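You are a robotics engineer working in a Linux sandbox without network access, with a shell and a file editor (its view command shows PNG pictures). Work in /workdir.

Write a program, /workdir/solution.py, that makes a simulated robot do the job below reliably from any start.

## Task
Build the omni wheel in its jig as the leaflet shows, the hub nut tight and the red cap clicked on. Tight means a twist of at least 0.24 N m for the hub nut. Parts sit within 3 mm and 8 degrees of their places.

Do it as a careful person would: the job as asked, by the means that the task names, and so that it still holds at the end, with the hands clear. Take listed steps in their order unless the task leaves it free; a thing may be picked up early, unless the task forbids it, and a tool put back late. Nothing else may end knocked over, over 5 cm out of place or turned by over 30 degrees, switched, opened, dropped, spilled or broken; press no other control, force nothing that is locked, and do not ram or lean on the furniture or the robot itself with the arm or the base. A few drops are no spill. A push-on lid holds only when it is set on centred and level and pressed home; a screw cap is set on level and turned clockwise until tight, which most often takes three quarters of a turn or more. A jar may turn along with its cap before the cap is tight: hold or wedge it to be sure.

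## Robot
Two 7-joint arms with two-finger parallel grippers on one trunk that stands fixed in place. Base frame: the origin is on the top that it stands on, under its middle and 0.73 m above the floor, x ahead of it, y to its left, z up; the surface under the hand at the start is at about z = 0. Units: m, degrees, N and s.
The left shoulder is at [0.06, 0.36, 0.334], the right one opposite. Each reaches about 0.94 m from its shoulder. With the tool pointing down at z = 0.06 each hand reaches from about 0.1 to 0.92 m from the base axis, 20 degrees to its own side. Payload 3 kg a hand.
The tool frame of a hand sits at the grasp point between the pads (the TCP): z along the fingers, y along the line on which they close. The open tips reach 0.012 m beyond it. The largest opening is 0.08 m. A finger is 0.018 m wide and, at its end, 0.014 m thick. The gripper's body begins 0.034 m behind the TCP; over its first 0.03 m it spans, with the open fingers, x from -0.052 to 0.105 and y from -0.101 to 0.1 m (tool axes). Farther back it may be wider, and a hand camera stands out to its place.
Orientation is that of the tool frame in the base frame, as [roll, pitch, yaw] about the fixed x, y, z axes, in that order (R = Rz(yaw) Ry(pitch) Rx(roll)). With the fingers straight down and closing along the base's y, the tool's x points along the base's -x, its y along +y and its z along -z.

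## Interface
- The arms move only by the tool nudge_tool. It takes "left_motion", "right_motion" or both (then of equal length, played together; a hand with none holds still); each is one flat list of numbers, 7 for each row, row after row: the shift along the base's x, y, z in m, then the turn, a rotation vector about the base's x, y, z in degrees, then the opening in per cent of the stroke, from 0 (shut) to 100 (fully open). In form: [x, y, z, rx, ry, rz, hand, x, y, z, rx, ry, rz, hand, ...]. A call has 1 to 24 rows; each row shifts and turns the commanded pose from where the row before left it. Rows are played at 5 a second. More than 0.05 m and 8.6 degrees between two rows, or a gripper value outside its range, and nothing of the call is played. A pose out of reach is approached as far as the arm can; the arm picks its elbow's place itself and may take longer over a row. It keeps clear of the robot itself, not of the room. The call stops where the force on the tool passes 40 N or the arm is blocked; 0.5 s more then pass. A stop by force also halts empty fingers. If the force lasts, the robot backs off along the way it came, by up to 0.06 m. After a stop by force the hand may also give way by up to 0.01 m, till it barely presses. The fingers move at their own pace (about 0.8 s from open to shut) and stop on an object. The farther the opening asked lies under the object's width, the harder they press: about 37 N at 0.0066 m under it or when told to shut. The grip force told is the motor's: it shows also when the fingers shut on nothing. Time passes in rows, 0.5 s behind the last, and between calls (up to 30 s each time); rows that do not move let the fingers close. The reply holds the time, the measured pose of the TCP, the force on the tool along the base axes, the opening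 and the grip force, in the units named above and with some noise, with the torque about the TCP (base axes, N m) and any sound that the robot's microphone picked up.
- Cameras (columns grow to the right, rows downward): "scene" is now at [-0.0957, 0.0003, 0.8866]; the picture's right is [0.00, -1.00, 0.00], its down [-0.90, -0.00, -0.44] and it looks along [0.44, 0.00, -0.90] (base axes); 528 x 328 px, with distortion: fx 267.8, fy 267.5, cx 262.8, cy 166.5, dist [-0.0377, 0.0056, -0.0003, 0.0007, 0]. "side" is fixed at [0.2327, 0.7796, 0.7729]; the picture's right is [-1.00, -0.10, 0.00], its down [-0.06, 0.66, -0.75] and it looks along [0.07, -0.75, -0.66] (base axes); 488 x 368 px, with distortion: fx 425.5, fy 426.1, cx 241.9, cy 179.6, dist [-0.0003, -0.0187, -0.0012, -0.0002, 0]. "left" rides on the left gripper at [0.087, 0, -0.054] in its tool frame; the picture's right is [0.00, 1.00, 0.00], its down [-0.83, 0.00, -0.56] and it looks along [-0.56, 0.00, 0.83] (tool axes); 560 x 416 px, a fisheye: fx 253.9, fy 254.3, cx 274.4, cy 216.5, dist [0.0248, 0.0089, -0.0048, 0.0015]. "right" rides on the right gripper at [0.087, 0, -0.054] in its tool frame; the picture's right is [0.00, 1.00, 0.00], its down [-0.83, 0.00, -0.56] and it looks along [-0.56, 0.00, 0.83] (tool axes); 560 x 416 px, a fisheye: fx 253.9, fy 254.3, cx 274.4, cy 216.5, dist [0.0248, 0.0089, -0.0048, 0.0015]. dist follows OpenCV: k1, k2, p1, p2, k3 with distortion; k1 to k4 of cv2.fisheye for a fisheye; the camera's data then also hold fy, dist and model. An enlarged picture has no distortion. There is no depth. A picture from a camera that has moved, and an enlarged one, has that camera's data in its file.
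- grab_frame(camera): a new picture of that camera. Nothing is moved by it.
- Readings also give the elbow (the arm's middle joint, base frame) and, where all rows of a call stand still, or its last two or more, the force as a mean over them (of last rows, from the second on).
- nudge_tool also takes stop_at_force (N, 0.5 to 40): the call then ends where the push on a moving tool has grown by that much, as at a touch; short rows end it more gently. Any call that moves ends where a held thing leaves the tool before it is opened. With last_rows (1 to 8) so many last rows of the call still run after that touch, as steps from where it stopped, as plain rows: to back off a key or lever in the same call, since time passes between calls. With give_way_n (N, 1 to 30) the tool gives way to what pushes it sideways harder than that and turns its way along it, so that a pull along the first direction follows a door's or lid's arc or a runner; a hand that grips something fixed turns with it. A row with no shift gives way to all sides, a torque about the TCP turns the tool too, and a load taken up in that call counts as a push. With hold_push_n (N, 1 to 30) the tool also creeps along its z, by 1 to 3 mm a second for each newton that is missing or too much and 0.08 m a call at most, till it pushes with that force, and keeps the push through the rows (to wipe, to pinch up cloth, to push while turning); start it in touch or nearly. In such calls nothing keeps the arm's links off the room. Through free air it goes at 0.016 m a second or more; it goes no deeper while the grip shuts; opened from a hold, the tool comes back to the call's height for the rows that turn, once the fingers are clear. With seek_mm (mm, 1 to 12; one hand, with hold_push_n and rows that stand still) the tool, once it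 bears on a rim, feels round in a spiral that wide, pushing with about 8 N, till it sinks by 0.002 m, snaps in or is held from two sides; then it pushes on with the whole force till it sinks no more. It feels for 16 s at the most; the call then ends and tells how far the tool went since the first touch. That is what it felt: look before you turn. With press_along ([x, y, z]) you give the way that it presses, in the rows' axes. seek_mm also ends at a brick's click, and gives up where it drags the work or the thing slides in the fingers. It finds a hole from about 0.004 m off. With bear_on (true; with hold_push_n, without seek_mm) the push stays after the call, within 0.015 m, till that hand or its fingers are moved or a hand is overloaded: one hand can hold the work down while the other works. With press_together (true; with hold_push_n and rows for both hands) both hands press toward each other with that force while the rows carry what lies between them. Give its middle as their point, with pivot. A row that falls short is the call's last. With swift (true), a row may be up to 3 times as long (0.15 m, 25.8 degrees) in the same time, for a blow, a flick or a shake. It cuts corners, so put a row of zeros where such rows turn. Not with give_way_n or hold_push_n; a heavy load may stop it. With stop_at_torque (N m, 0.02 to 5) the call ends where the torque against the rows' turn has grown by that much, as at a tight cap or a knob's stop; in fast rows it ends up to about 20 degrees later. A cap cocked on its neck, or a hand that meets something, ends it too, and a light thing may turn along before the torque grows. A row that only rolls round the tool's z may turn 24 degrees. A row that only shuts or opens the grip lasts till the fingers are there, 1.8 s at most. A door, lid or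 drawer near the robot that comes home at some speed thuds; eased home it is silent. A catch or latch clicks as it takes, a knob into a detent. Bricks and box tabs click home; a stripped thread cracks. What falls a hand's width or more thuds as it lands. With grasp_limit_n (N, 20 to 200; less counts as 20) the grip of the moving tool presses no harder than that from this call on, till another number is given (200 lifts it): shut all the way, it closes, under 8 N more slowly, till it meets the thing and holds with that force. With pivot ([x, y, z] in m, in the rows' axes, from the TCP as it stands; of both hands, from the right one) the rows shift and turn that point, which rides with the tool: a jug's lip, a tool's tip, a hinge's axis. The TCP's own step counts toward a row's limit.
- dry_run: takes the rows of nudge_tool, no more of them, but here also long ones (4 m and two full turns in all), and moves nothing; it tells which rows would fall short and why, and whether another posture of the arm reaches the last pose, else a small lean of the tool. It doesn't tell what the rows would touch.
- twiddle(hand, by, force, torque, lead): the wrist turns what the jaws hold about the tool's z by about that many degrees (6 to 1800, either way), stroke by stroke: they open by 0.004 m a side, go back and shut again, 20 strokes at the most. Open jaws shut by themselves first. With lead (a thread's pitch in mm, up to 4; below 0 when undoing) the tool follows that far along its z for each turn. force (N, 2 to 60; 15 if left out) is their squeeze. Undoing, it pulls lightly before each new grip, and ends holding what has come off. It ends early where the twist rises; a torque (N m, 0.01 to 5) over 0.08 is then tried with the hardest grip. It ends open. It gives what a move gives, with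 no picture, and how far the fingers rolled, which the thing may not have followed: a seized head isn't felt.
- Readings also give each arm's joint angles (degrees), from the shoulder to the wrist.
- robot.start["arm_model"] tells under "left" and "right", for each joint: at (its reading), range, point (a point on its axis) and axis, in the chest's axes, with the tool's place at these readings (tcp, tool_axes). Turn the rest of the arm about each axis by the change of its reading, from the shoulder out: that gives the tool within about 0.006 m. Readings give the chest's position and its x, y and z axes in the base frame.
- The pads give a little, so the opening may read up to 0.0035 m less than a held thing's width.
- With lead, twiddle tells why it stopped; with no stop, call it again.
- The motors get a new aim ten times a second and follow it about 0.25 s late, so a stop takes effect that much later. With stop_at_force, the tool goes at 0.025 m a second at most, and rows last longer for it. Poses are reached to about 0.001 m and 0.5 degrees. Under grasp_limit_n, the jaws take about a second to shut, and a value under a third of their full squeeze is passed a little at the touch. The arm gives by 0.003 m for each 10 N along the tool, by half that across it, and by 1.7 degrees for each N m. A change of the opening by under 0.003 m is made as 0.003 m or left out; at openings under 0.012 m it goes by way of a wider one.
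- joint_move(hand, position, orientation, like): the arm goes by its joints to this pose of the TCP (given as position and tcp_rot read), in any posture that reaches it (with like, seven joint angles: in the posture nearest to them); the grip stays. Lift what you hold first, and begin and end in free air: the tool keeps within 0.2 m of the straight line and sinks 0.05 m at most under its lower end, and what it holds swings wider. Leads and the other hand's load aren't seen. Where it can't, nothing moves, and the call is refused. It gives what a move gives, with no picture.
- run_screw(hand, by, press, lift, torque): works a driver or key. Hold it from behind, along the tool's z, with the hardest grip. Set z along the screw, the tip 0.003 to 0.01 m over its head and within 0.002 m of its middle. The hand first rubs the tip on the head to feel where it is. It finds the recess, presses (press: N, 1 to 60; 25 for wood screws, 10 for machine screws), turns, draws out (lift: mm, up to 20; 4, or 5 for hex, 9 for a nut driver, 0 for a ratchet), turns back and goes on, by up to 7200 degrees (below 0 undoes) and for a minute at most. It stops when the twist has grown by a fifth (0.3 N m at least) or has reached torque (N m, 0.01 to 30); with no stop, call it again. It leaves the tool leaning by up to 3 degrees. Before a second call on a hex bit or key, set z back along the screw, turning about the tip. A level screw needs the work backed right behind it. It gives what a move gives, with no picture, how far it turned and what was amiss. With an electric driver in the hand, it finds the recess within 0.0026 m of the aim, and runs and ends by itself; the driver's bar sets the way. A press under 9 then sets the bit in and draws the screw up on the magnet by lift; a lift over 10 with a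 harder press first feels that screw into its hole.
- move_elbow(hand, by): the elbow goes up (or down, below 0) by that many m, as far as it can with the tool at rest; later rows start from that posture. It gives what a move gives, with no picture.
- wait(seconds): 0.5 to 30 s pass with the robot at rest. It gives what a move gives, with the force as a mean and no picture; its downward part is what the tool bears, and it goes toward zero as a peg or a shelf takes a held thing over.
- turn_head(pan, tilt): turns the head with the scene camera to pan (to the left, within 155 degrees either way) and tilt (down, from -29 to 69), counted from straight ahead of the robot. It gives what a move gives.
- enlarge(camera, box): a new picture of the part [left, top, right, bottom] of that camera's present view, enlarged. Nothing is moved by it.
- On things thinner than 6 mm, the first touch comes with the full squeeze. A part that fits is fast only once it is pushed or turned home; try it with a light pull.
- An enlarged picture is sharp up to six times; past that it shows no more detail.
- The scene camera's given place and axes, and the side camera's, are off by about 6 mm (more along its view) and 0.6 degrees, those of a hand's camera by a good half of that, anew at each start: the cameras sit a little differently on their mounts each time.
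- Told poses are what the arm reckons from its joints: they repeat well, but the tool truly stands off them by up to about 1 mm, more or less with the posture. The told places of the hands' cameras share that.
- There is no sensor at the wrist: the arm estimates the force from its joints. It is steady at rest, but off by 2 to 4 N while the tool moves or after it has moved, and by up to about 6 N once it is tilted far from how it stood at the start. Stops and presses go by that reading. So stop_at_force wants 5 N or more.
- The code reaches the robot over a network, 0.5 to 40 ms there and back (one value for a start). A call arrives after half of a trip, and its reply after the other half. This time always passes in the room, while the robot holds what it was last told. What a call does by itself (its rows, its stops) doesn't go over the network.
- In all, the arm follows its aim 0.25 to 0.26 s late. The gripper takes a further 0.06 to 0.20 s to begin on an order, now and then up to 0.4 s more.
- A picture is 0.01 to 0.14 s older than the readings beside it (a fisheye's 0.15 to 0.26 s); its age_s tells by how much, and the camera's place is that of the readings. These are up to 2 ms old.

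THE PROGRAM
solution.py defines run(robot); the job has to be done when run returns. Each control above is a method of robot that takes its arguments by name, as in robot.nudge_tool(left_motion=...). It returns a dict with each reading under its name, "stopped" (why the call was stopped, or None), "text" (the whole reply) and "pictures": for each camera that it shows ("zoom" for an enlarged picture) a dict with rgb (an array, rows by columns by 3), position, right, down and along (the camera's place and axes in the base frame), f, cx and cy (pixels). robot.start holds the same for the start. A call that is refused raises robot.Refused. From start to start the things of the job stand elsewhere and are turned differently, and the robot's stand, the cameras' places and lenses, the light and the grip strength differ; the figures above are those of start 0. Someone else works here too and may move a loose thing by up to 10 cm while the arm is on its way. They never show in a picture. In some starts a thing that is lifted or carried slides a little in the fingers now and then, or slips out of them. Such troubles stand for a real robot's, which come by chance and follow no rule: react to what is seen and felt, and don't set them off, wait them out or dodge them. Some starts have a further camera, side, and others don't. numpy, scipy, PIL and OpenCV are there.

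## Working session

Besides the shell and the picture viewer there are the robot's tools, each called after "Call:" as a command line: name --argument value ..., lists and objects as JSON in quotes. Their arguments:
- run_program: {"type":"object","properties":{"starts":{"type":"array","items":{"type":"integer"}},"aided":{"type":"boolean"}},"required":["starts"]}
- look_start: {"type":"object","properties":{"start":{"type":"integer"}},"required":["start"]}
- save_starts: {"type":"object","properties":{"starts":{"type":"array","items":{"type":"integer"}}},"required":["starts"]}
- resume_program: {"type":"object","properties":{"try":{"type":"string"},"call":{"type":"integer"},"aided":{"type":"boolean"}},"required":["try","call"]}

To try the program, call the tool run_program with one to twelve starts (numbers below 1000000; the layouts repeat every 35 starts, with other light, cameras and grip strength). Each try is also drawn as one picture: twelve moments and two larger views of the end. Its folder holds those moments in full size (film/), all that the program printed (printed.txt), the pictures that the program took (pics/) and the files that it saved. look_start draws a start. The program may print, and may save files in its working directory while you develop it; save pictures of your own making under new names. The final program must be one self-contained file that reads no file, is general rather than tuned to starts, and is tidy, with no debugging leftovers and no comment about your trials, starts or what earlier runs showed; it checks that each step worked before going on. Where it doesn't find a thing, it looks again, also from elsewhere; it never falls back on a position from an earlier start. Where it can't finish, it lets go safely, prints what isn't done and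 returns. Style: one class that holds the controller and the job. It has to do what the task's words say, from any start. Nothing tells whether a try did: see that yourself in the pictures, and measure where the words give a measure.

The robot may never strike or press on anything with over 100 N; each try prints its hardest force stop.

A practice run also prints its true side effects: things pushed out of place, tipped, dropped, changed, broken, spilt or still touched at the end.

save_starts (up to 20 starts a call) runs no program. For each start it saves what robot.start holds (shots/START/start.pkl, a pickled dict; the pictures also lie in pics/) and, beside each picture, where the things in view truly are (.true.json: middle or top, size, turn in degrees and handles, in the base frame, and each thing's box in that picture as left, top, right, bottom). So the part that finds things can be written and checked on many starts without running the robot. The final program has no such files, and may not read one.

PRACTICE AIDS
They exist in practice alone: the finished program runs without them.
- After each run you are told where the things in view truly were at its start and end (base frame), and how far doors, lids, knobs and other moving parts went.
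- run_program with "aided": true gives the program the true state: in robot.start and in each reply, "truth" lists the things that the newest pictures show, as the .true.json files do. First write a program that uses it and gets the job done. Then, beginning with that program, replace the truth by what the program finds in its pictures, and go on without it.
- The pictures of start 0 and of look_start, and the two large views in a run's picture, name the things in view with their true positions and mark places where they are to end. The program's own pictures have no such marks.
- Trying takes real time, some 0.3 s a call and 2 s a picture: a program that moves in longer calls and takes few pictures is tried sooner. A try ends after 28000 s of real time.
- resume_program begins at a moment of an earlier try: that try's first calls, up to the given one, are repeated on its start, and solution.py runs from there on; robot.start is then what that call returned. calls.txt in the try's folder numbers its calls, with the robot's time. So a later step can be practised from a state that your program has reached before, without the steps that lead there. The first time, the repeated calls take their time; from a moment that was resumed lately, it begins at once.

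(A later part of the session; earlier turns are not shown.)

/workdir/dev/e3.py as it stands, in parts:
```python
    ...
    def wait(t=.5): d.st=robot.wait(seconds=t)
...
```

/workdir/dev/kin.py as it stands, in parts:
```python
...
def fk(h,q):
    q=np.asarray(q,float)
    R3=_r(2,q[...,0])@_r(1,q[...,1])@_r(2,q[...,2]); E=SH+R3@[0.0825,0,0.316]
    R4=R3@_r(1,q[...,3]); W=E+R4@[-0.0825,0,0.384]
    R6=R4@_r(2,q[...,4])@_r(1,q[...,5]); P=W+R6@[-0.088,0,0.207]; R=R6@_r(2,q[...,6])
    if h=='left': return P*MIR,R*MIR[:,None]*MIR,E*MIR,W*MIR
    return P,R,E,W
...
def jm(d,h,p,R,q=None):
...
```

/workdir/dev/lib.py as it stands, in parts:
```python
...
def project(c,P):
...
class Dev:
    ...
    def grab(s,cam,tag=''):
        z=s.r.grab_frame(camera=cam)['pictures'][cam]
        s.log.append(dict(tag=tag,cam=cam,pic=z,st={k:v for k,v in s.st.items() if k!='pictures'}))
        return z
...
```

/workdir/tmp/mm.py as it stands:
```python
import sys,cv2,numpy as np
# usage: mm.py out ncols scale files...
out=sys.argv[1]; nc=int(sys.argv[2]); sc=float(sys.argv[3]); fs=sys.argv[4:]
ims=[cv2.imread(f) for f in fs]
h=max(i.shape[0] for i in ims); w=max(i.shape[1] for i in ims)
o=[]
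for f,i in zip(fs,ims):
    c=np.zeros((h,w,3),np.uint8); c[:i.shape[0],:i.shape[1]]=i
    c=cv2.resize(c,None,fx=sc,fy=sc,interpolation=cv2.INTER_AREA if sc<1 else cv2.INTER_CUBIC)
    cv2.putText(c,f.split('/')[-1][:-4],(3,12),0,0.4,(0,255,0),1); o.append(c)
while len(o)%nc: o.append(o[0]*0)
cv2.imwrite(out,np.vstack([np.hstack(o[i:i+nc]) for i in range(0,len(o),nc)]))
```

View /workdir/tmp/a.png

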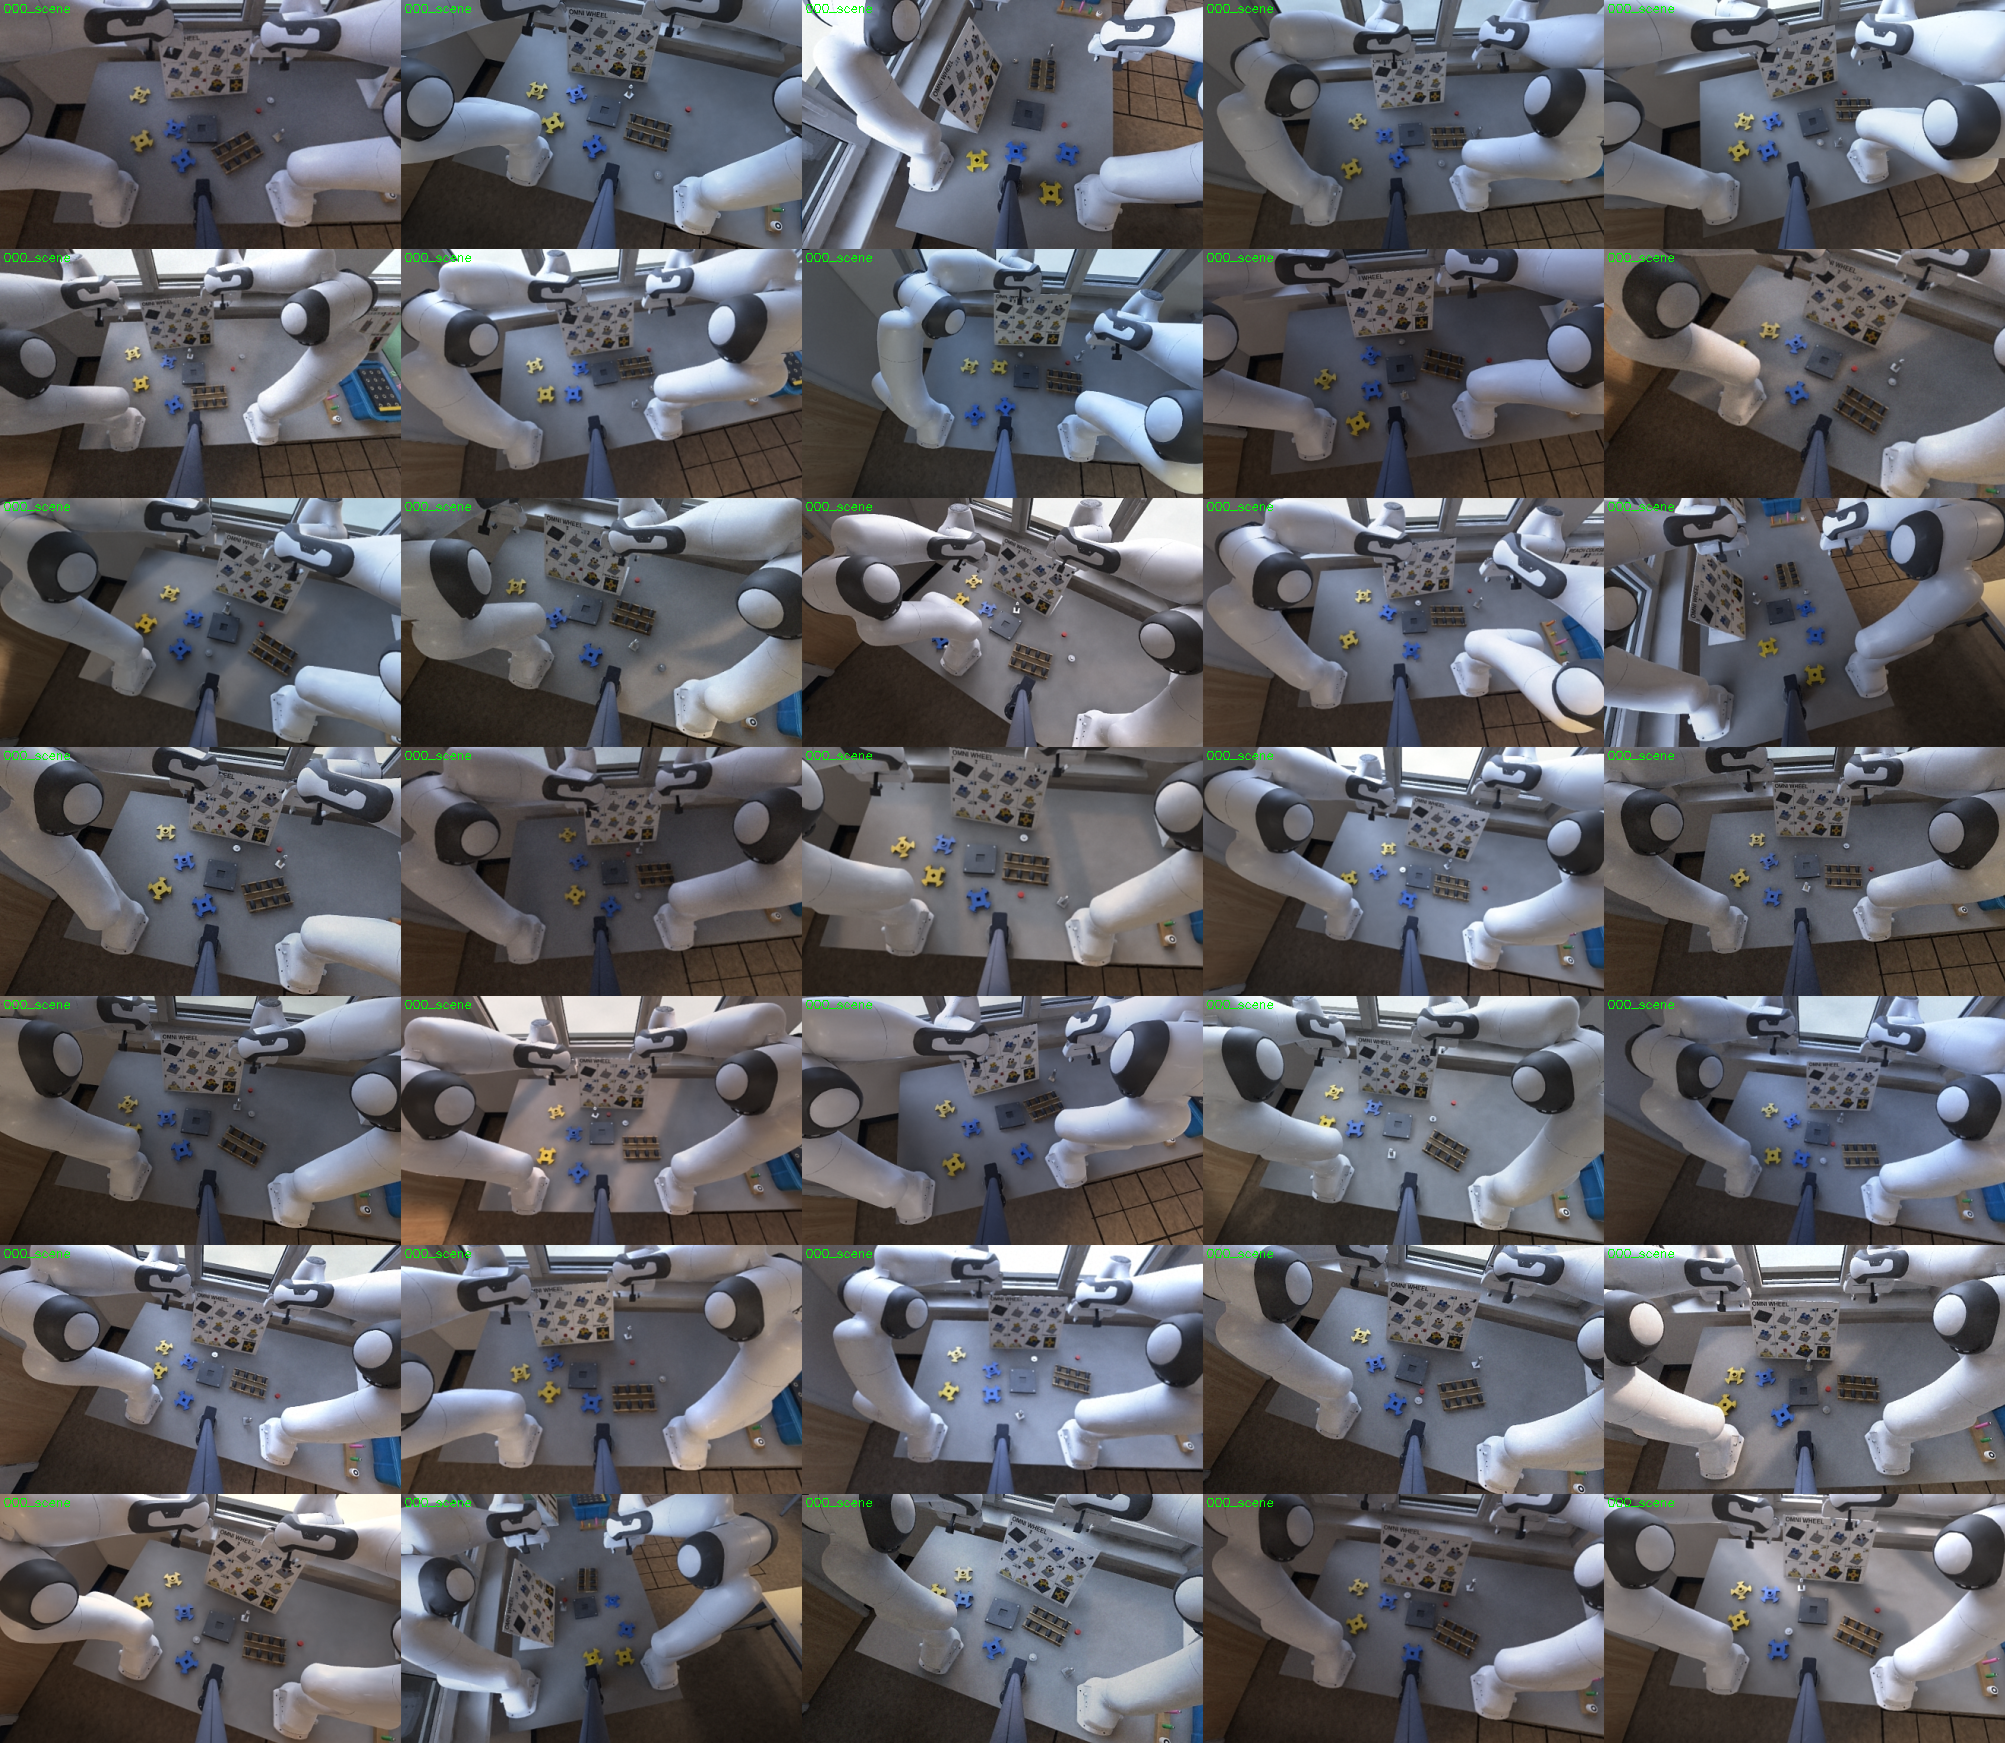

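```bash
cd /workdir && cat > /tmp/t.py <<'E'
exec(open('dev/lib.py').read()); exec(open('dev/kin.py').read())
for q in [(0,-45,0,150,0,75,0),(0,-45,0,140,0,85,0),(0,-50,0,135,0,95,0),(0,-55,0,145,0,90,0),(0,-40,0,130,0,90,0)]:
    P,R,E,W=fk('right',q); print(q,P.round(3),R[:,2].round(2),E.round(3),W.round(3))
E
python3 /tmp/t.py
cat > dev/e5.py <<'E'
def run(robot):
    d=Dev(robot)
    for h in ('left','right'):
        q=np.array([0,-45,0,145,0,80,0.]); P,R,_,_=fk(h,q); jm(d,h,P,R,q)
    d.st=robot.turn_head(pan=0,tilt=64); d.st=robot.wait(seconds=.5)
    print(d.st['head pan, tilt'])
    c=d.grab('scene')
    corners=project(c,np.array([[x,y,0] for x in(-.06,.85) for y in(-.62,.7)]))
    lo=np.maximum(corners.min(0),0); hi=np.minimum(corners.max(0),[528,328]); print(lo,hi)
    xs=np.linspace(lo[0],hi[0],4); ys=np.linspace(lo[1],hi[1],4)
    for j in range(3):
        for i in range(3):
            box=[int(max(xs[i]-3,0)),int(max(ys[j]-3,0)),int(min(xs[i+1]+4,528)),int(min(ys[j+1]+4,328))]
            z=robot.enlarge(camera='scene',box=box)['pictures']['zoom']; print(box,z['rgb'].shape,z['f'],z['cx'],z['cy'])
    d.grab('left'); d.grab('right')
E
cat dev/lib.py dev/kin.py dev/e5.py > solution.py
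```

```text
(0, -45, 0, 150, 0, 75, 0) [ 0.375 -0.36   0.389] [-0.  0. -1.] [-0.105 -0.36   0.616] [ 0.287 -0.36   0.596]
(0, -45, 0, 140, 0, 85, 0) [ 0.373 -0.36   0.458] [ 0.  0. -1.] [-0.105 -0.36   0.616] [ 0.285 -0.36   0.665]
(0, -50, 0, 135, 0, 95, 0) [ 0.334 -0.36   0.509] [-0.  0. -1.] [-0.129 -0.36   0.6  ] [ 0.246 -0.36   0.716]
(0, -55, 0, 145, 0, 90, 0) [ 0.32  -0.36   0.458] [-0.  0. -1.] [-0.152 -0.36   0.583] [ 0.232 -0.36   0.665]
(0, -40, 0, 130, 0, 90, 0) [ 0.392 -0.36   0.505] [-0.  0. -1.] [-0.08  -0.36   0.629] [ 0.304 -0.36   0.712]
```

Call:
run_program --starts '[0,2,12]'

```text
start 0: the program ran to its end; ended at 6 s after 16 calls; force stops 0; side effects: none; picture: runs/009_start0/film.png
truly, at the start (base frame, m): wheel hub middle [0.284, -0.353, 0.046], turned -147.0 degrees; roller carrier middle [0.174, 0.083, 0.008], turned -142.0 degrees; wheel roller middle [0.145, -0.107, 0.02], turned -61.0 degrees; wheel roller middle [0.17, -0.153, 0.02], turned -61.0 degrees; wheel roller middle [0.195, -0.199, 0.02], turned -61.0 degrees; wheel roller middle [0.22, -0.244, 0.02], turned -61.0 degrees; carrier cover middle [0.331, 0.131, 0.01], turned -104.0 degrees; roller carrier middle [0.269, 0.277, 0.008], turned -58.0 degrees; wheel roller middle [0.212, -0.071, 0.02], turned -61.0 degrees; wheel roller middle [0.237, -0.117, 0.02], turned -61.0 degrees; wheel roller middle [0.262, -0.162, 0.02], turned -61.0 degrees; wheel roller middle [0.287, -0.208, 0.02], turned -61.0 degrees; carrier cover middle [0.529, 0.32, 0.01], turned -109.0 degrees; hub nut middle [0.489, -0.351, 0.011], turned -76.0 degrees; hub cap middle [0.43, -0.284, 0.007], turned 52.0 degrees; wheel leaflet middle [0.618, -0.02, 0.133], turned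 -85.0 degrees
truly, at the end (base frame, m): wheel hub middle [0.284, -0.353, 0.046], turned -147.0 degrees; roller carrier middle [0.174, 0.083, 0.008], turned -142.0 degrees; wheel roller middle [0.145, -0.107, 0.02], turned -61.0 degrees; wheel roller middle [0.17, -0.153, 0.02], turned -61.0 degrees; wheel roller middle [0.195, -0.199, 0.02], turned -61.0 degrees; wheel roller middle [0.22, -0.244, 0.02], turned -61.0 degrees; carrier cover middle [0.331, 0.131, 0.01], turned -104.0 degrees; roller carrier middle [0.269, 0.277, 0.008], turned -58.0 degrees; wheel roller middle [0.212, -0.071, 0.02], turned -61.0 degrees; wheel roller middle [0.237, -0.117, 0.02], turned -61.0 degrees; wheel roller middle [0.262, -0.162, 0.02], turned -61.0 degrees; wheel roller middle [0.287, -0.208, 0.02], turned -61.0 degrees; carrier cover middle [0.529, 0.32, 0.01], turned -109.0 degrees; hub nut middle [0.489, -0.351, 0.011], turned -76.0 degrees; hub cap middle [0.43, -0.284, 0.007], turned 52.0 degrees
left jm [0.375 0.36  0.423] err [-0.5  0.1 -0.7] 0.1 q [  0. -45.   0. 145.   0.  80.   0.] dq [ 0.1 -0.1 -0.1  0.2 -0.1 -0.1  0.1] dt 1.8 None
right jm [ 0.375 -0.36   0.423] err [-0.3 -0.3 -0.3] 0.33 q [  0. -45.   0. 145.   0.  80.   0.] dq [ 0.   0.  -0.1  0.   0.2  0.  -0.2] dt 1.5 None
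[0.1, 64.1]
[39.83999074 65.52066633] [462.09607468 280.53282843]
[36, 62, 184, 141] (328, 528, 3) 911.8 797.5 391.4
[177, 62, 325, 141] (328, 528, 3) 947.3 306.6 396.0
[318, 62, 466, 141] (328, 528, 3) 925.6 -191.2 393.5
[36, 134, 184, 212] (328, 528, 3) 916.4 798.5 141.0
[177, 134, 325, 212] (328, 528, 3) 951.2 306.3 140.8
[318, 134, 466, 212] (328, 528, 3) 929.8 -192.1 140.8
[36, 205, 184, 284] (328, 528, 3) 909.4 796.7 -108.2
[177, 205, 325, 284] (328, 528, 3) 945.2 306.5 -114.1
[318, 205, 466, 284] (328, 528, 3) 923.0 -190.6 -110.7

start 2: the program ran to its end; ended at 7 s after 16 calls; force stops 0; side effects: none; picture: runs/009_start2/film.png
truly, at the start (base frame, m): wheel hub middle [0.741, -0.075, 0.046], turned -75.0 degrees; roller carrier middle [0.194, -0.222, 0.008], turned -7.0 degrees; wheel roller middle [0.523, -0.099, 0.02], turned 4.0 degrees; wheel roller middle [0.575, -0.095, 0.02], turned 4.0 degrees; wheel roller middle [0.627, -0.092, 0.02], turned 4.0 degrees; wheel roller middle [0.679, -0.089, 0.02], turned 4.0 degrees; carrier cover middle [0.155, 0.005, 0.01], turned -173.0 degrees; roller carrier middle [0.011, -0.169, 0.008], turned 8.0 degrees; wheel roller middle [0.518, -0.023, 0.02], turned 4.0 degrees; wheel roller middle [0.57, -0.019, 0.02], turned 4.0 degrees; wheel roller middle [0.622, -0.016, 0.02], turned 4.0 degrees; wheel roller middle [0.674, -0.013, 0.02], turned 4.0 degrees; carrier cover middle [0.08, 0.164, 0.01], turned 18.0 degrees; hub nut middle [0.662, 0.103, 0.011], turned 17.0 degrees; hub cap middle [0.332, -0.195, 0.007], turned 176.0 degrees; wheel leaflet middle [0.422, 0.278, 0.133], turned -4.0 degrees
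truly, at the end (base frame, m): wheel hub middle [0.741, -0.075, 0.046], turned -75.0 degrees; roller carrier middle [0.194, -0.222, 0.008], turned -7.0 degrees; wheel roller middle [0.523, -0.099, 0.02], turned 4.0 degrees; wheel roller middle [0.575, -0.095, 0.02], turned 4.0 degrees; wheel roller middle [0.627, -0.092, 0.02], turned 4.0 degrees; wheel roller middle [0.679, -0.089, 0.02], turned 4.0 degrees; carrier cover middle [0.155, 0.005, 0.01], turned -173.0 degrees; roller carrier middle [0.011, -0.169, 0.008], turned 8.0 degrees; wheel roller middle [0.518, -0.023, 0.02], turned 4.0 degrees; wheel roller middle [0.57, -0.019, 0.02], turned 4.0 degrees; wheel roller middle [0.622, -0.016, 0.02], turned 4.0 degrees; wheel roller middle [0.674, -0.013, 0.02], turned 4.0 degrees; carrier cover middle [0.08, 0.164, 0.01], turned 18.0 degrees; hub nut middle [0.662, 0.103, 0.011], turned 17.0 degrees; hub cap middle [0.332, -0.195, 0.007], turned 176.0 degrees; wheel leaflet middle [0.422, 0.278, 0.133], turned -4.0 degrees
left jm [0.375 0.36  0.423] err [-0.2 -0.2  0.1] 0.17 q [  0. -45.   0. 145.   0.  80.   0.] dq [ 1.  -0.1 -0.7  0.1 -0.6 -0.1  0.6] dt 2.2 None
right jm [ 0.375 -0.36   0.423] err [-0.6  0.2 -0.3] 0.22 q [  0. -45.   0. 145.   0.  80.   0.] dq [ 0.2 -0.2 -0.1  0.3  0.  -0.2  0.1] dt 2.0 None
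[0.1, 63.9]
[41.63630272 67.52260917] [460.55077744 280.70512332]
[38, 64, 185, 142] (328, 528, 3) 909.4 795.6 387.5
[178, 64, 324, 142] (328, 528, 3) 951.7 307.0 393.7
[317, 64, 464, 142] (328, 528, 3) 923.3 -188.8 389.5
[38, 135, 185, 213] (328, 528, 3) 914.5 797.1 137.3
[178, 135, 324, 213] (328, 528, 3) 955.6 307.0 136.8
[317, 135, 464, 213] (328, 528, 3) 927.5 -189.6 137.1
[38, 206, 185, 284] (328, 528, 3) 907.4 795.3 -111.7
[178, 206, 324, 284] (328, 528, 3) 949.4 307.2 -119.6
[317, 206, 464, 284] (328, 528, 3) 921.2 -188.7 -114.3

start 12: the program ran to its end; ended at 7 s after 16 calls; force stops 0; side effects: none; picture: runs/009_start12/film.png
truly, at the start (base frame, m): wheel hub middle [0.395, 0.244, 0.046], turned -155.0 degrees; roller carrier middle [0.024, 0.497, 0.008], turned 66.0 degrees; wheel roller middle [0.122, 0.107, 0.02], turned -79.0 degrees; wheel roller middle [0.132, 0.056, 0.02], turned -79.0 degrees; wheel roller middle [0.142, 0.005, 0.02], turned -79.0 degrees; wheel roller middle [0.153, -0.046, 0.02], turned -79.0 degrees; carrier cover middle [0.314, 0.395, 0.01], turned -169.0 degrees; roller carrier middle [0.28, 0.569, 0.008], turned 87.0 degrees; wheel roller middle [0.197, 0.122, 0.02], turned -79.0 degrees; wheel roller middle [0.207, 0.071, 0.02], turned -79.0 degrees; wheel roller middle [0.217, 0.02, 0.02], turned -79.0 degrees; wheel roller middle [0.227, -0.031, 0.02], turned -79.0 degrees; carrier cover middle [0.443, 0.587, 0.01], turned -14.0 degrees; hub nut middle [0.292, -0.139, 0.011], turned 43.0 degrees; hub cap middle [0.399, -0.055, 0.007], turned 21.0 degrees; wheel leaflet middle [0.557, 0.268, 0.133], turned -93.0 degrees
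truly, at the end (base frame, m): wheel hub middle [0.395, 0.244, 0.046], turned -155.0 degrees; roller carrier middle [0.024, 0.497, 0.008], turned 66.0 degrees; wheel roller middle [0.122, 0.107, 0.02], turned -79.0 degrees; wheel roller middle [0.132, 0.056, 0.02], turned -79.0 degrees; wheel roller middle [0.142, 0.005, 0.02], turned -79.0 degrees; wheel roller middle [0.153, -0.046, 0.02], turned -79.0 degrees; carrier cover middle [0.314, 0.395, 0.01], turned -169.0 degrees; roller carrier middle [0.28, 0.569, 0.008], turned 87.0 degrees; wheel roller middle [0.197, 0.122, 0.02], turned -79.0 degrees; wheel roller middle [0.207, 0.071, 0.02], turned -79.0 degrees; wheel roller middle [0.217, 0.02, 0.02], turned -79.0 degrees; wheel roller middle [0.227, -0.031, 0.02], turned -79.0 degrees; carrier cover middle [0.443, 0.587, 0.01], turned -14.0 degrees; hub nut middle [0.292, -0.139, 0.011], turned 43.0 degrees; hub cap middle [0.399, -0.055, 0.007], turned 21.0 degrees; wheel leaflet middle [0.557, 0.268, 0.133], turned -93.0 degrees
left jm [0.375 0.36  0.423] err [ 0.  -0.6  0.3] 0.46 q [  0. -45.   0. 145.   0.  80.   0.] dq [ 0.  -0.1  0.2  0.1 -0.2 -0.1  0.1] dt 1.6 None
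right jm [ 0.375 -0.36   0.423] err [-0.2  0.4  0.4] 0.32 q [  0. -45.   0. 145.   0.  80.   0.] dq [ 0.2 -0.2  0.   0.1 -0.2 -0.2  0.1] dt 2.6 None
[0.1, 64.0]
[69.57404928 79.61398204] [435.62919185 265.99177645]
[66, 76, 195, 145] (328, 528, 3) 906.3 793.9 388.7
[188, 76, 317, 145] (328, 528, 3) 941.8 306.6 393.3
[310, 76, 439, 145] (328, 528, 3) 919.8 -187.6 390.6
[66, 138, 195, 207] (328, 528, 3) 911.0 795.0 139.6
[188, 138, 317, 207] (328, 528, 3) 945.6 306.3 139.5
[310, 138, 439, 207] (328, 528, 3) 924.6 -188.5 139.5
[66, 200, 195, 269] (328, 528, 3) 903.4 793.1 -108.1
[188, 200, 317, 269] (328, 528, 3) 939.9 306.6 -114.1
[310, 200, 439, 269] (328, 528, 3) 917.4 -187.1 -110.7
```

```bash
cd /workdir && ls runs/009_start12/pics | tr '\n' ' '; python3 tmp/mm.py tmp/a.png 3 1 $(ls runs/009_start12/pics/*_zoom.png) $(ls runs/009_start12/pics/*_scene.png | tail -1) $(ls runs/009_start12/pics/*_left.png | tail -1) $(ls runs/009_start12/pics/*_right.png | tail -1)
```

```text
000_left.json 000_left.png 000_right.json 000_right.png 000_scene.json 000_scene.png 000_side.json 000_side.png 006_scene.json 006_scene.png 007_zoom.json 007_zoom.png 008_zoom.json 008_zoom.png 009_zoom.json 009_zoom.png 010_zoom.json 010_zoom.png 011_zoom.json 011_zoom.png 012_zoom.json 012_zoom.png 013_zoom.json 013_zoom.png 014_zoom.json 014_zoom.png 015_zoom.json 015_zoom.png 016_left.json 016_left.png 017_right.json 017_right.png 
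```

View /workdir/tmp/a.png

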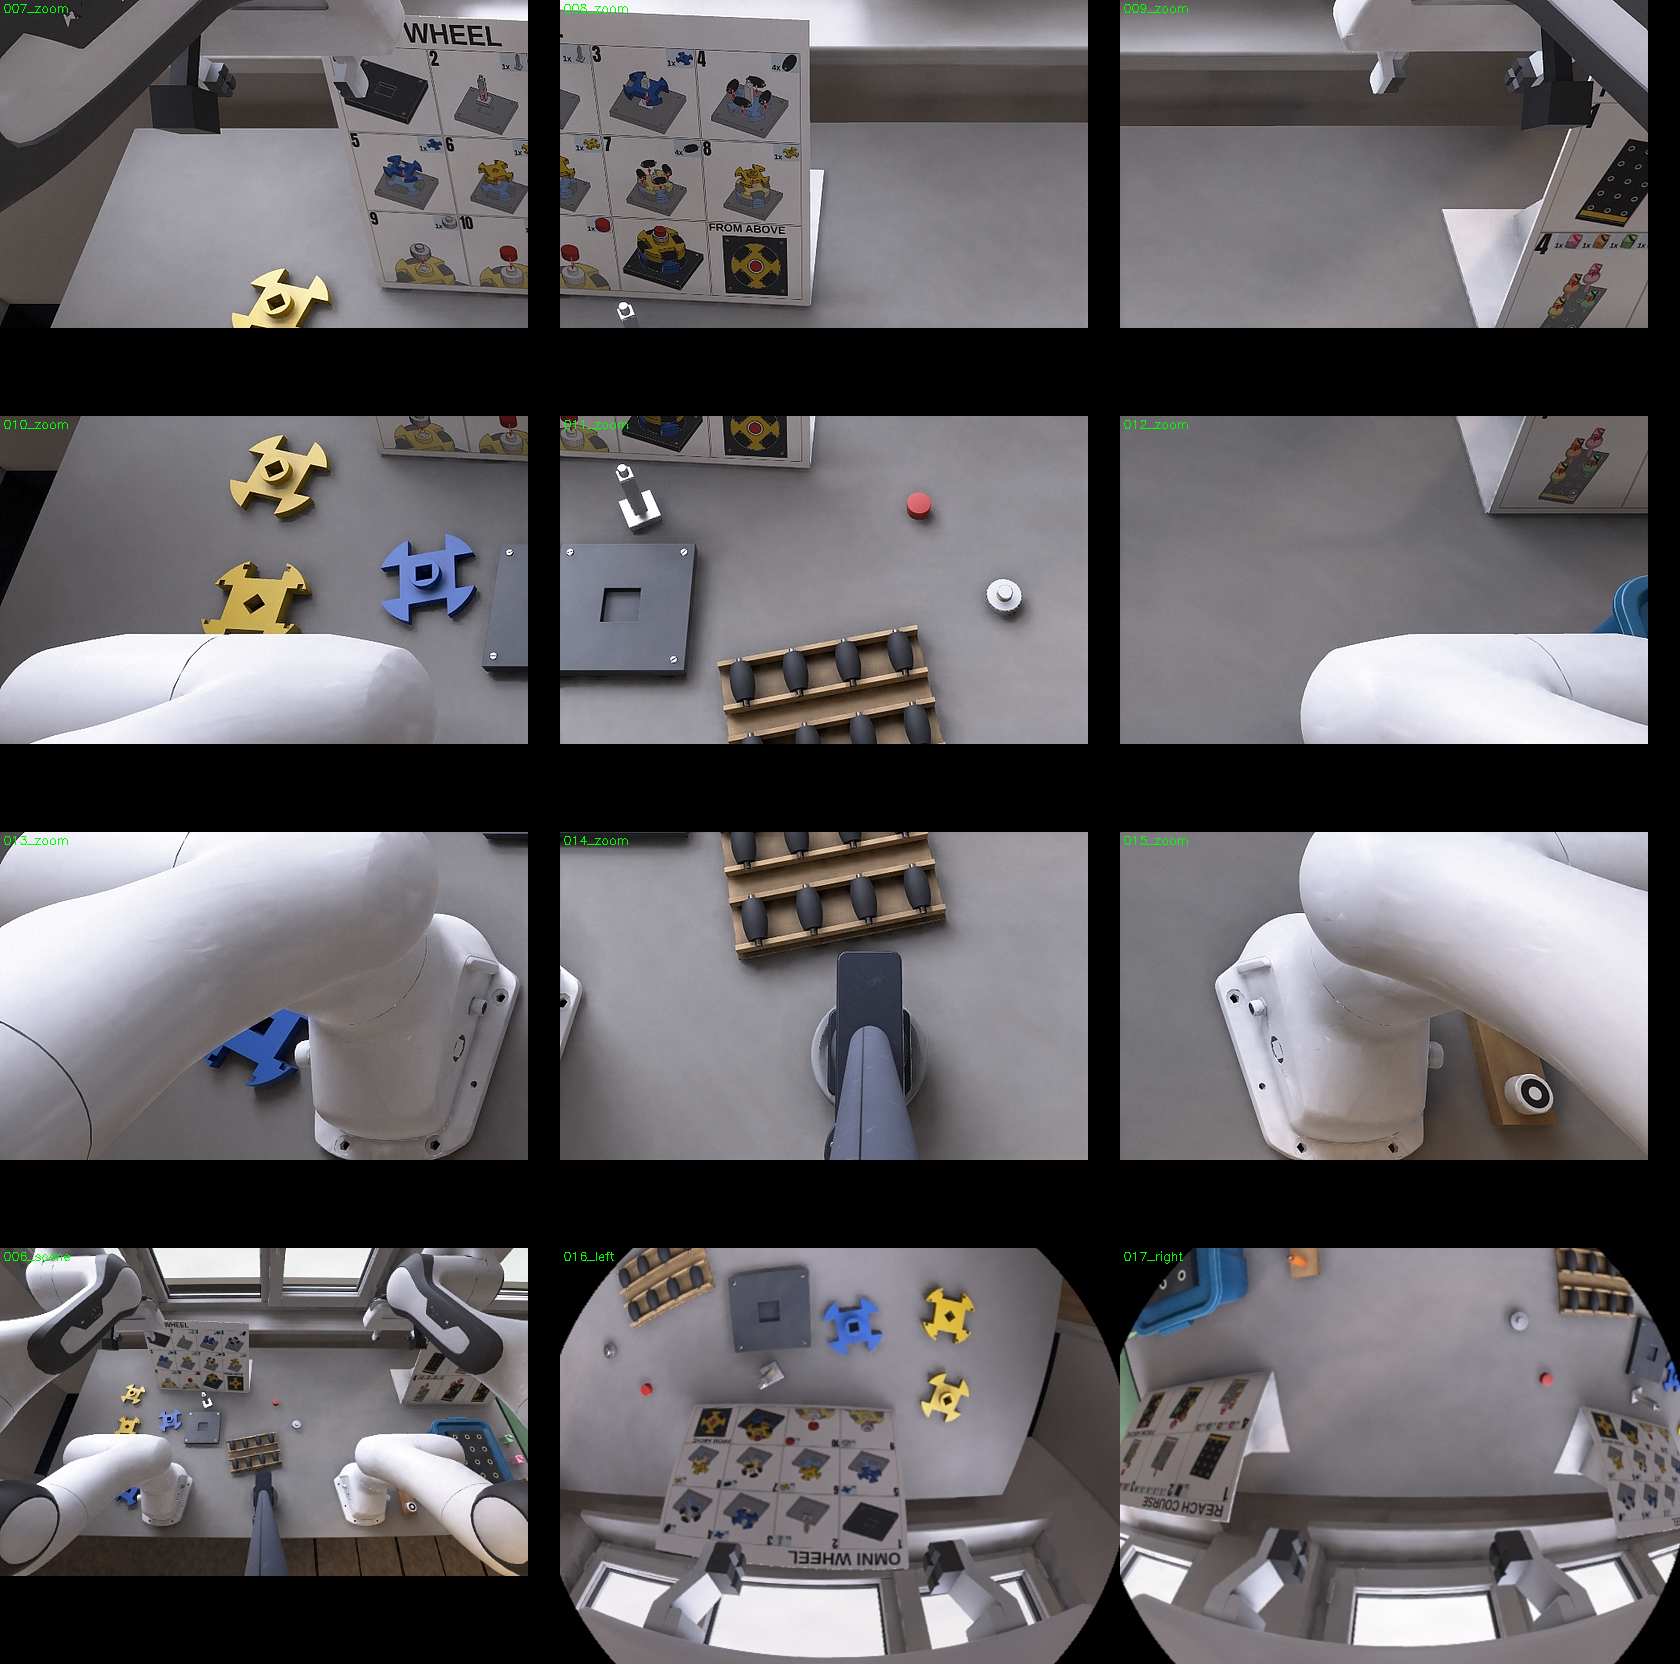

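```bash
cd /workdir && sed -i 's/; print(lo,hi)//; s/; print(box,z.*$//; /print(d.st\[.head/d' dev/e5.py && (cat dev/lib.py dev/kin.py; echo "print=lambda *a,**k: None"; cat dev/e5.py) > solution.py
```

```text
(no output)
```

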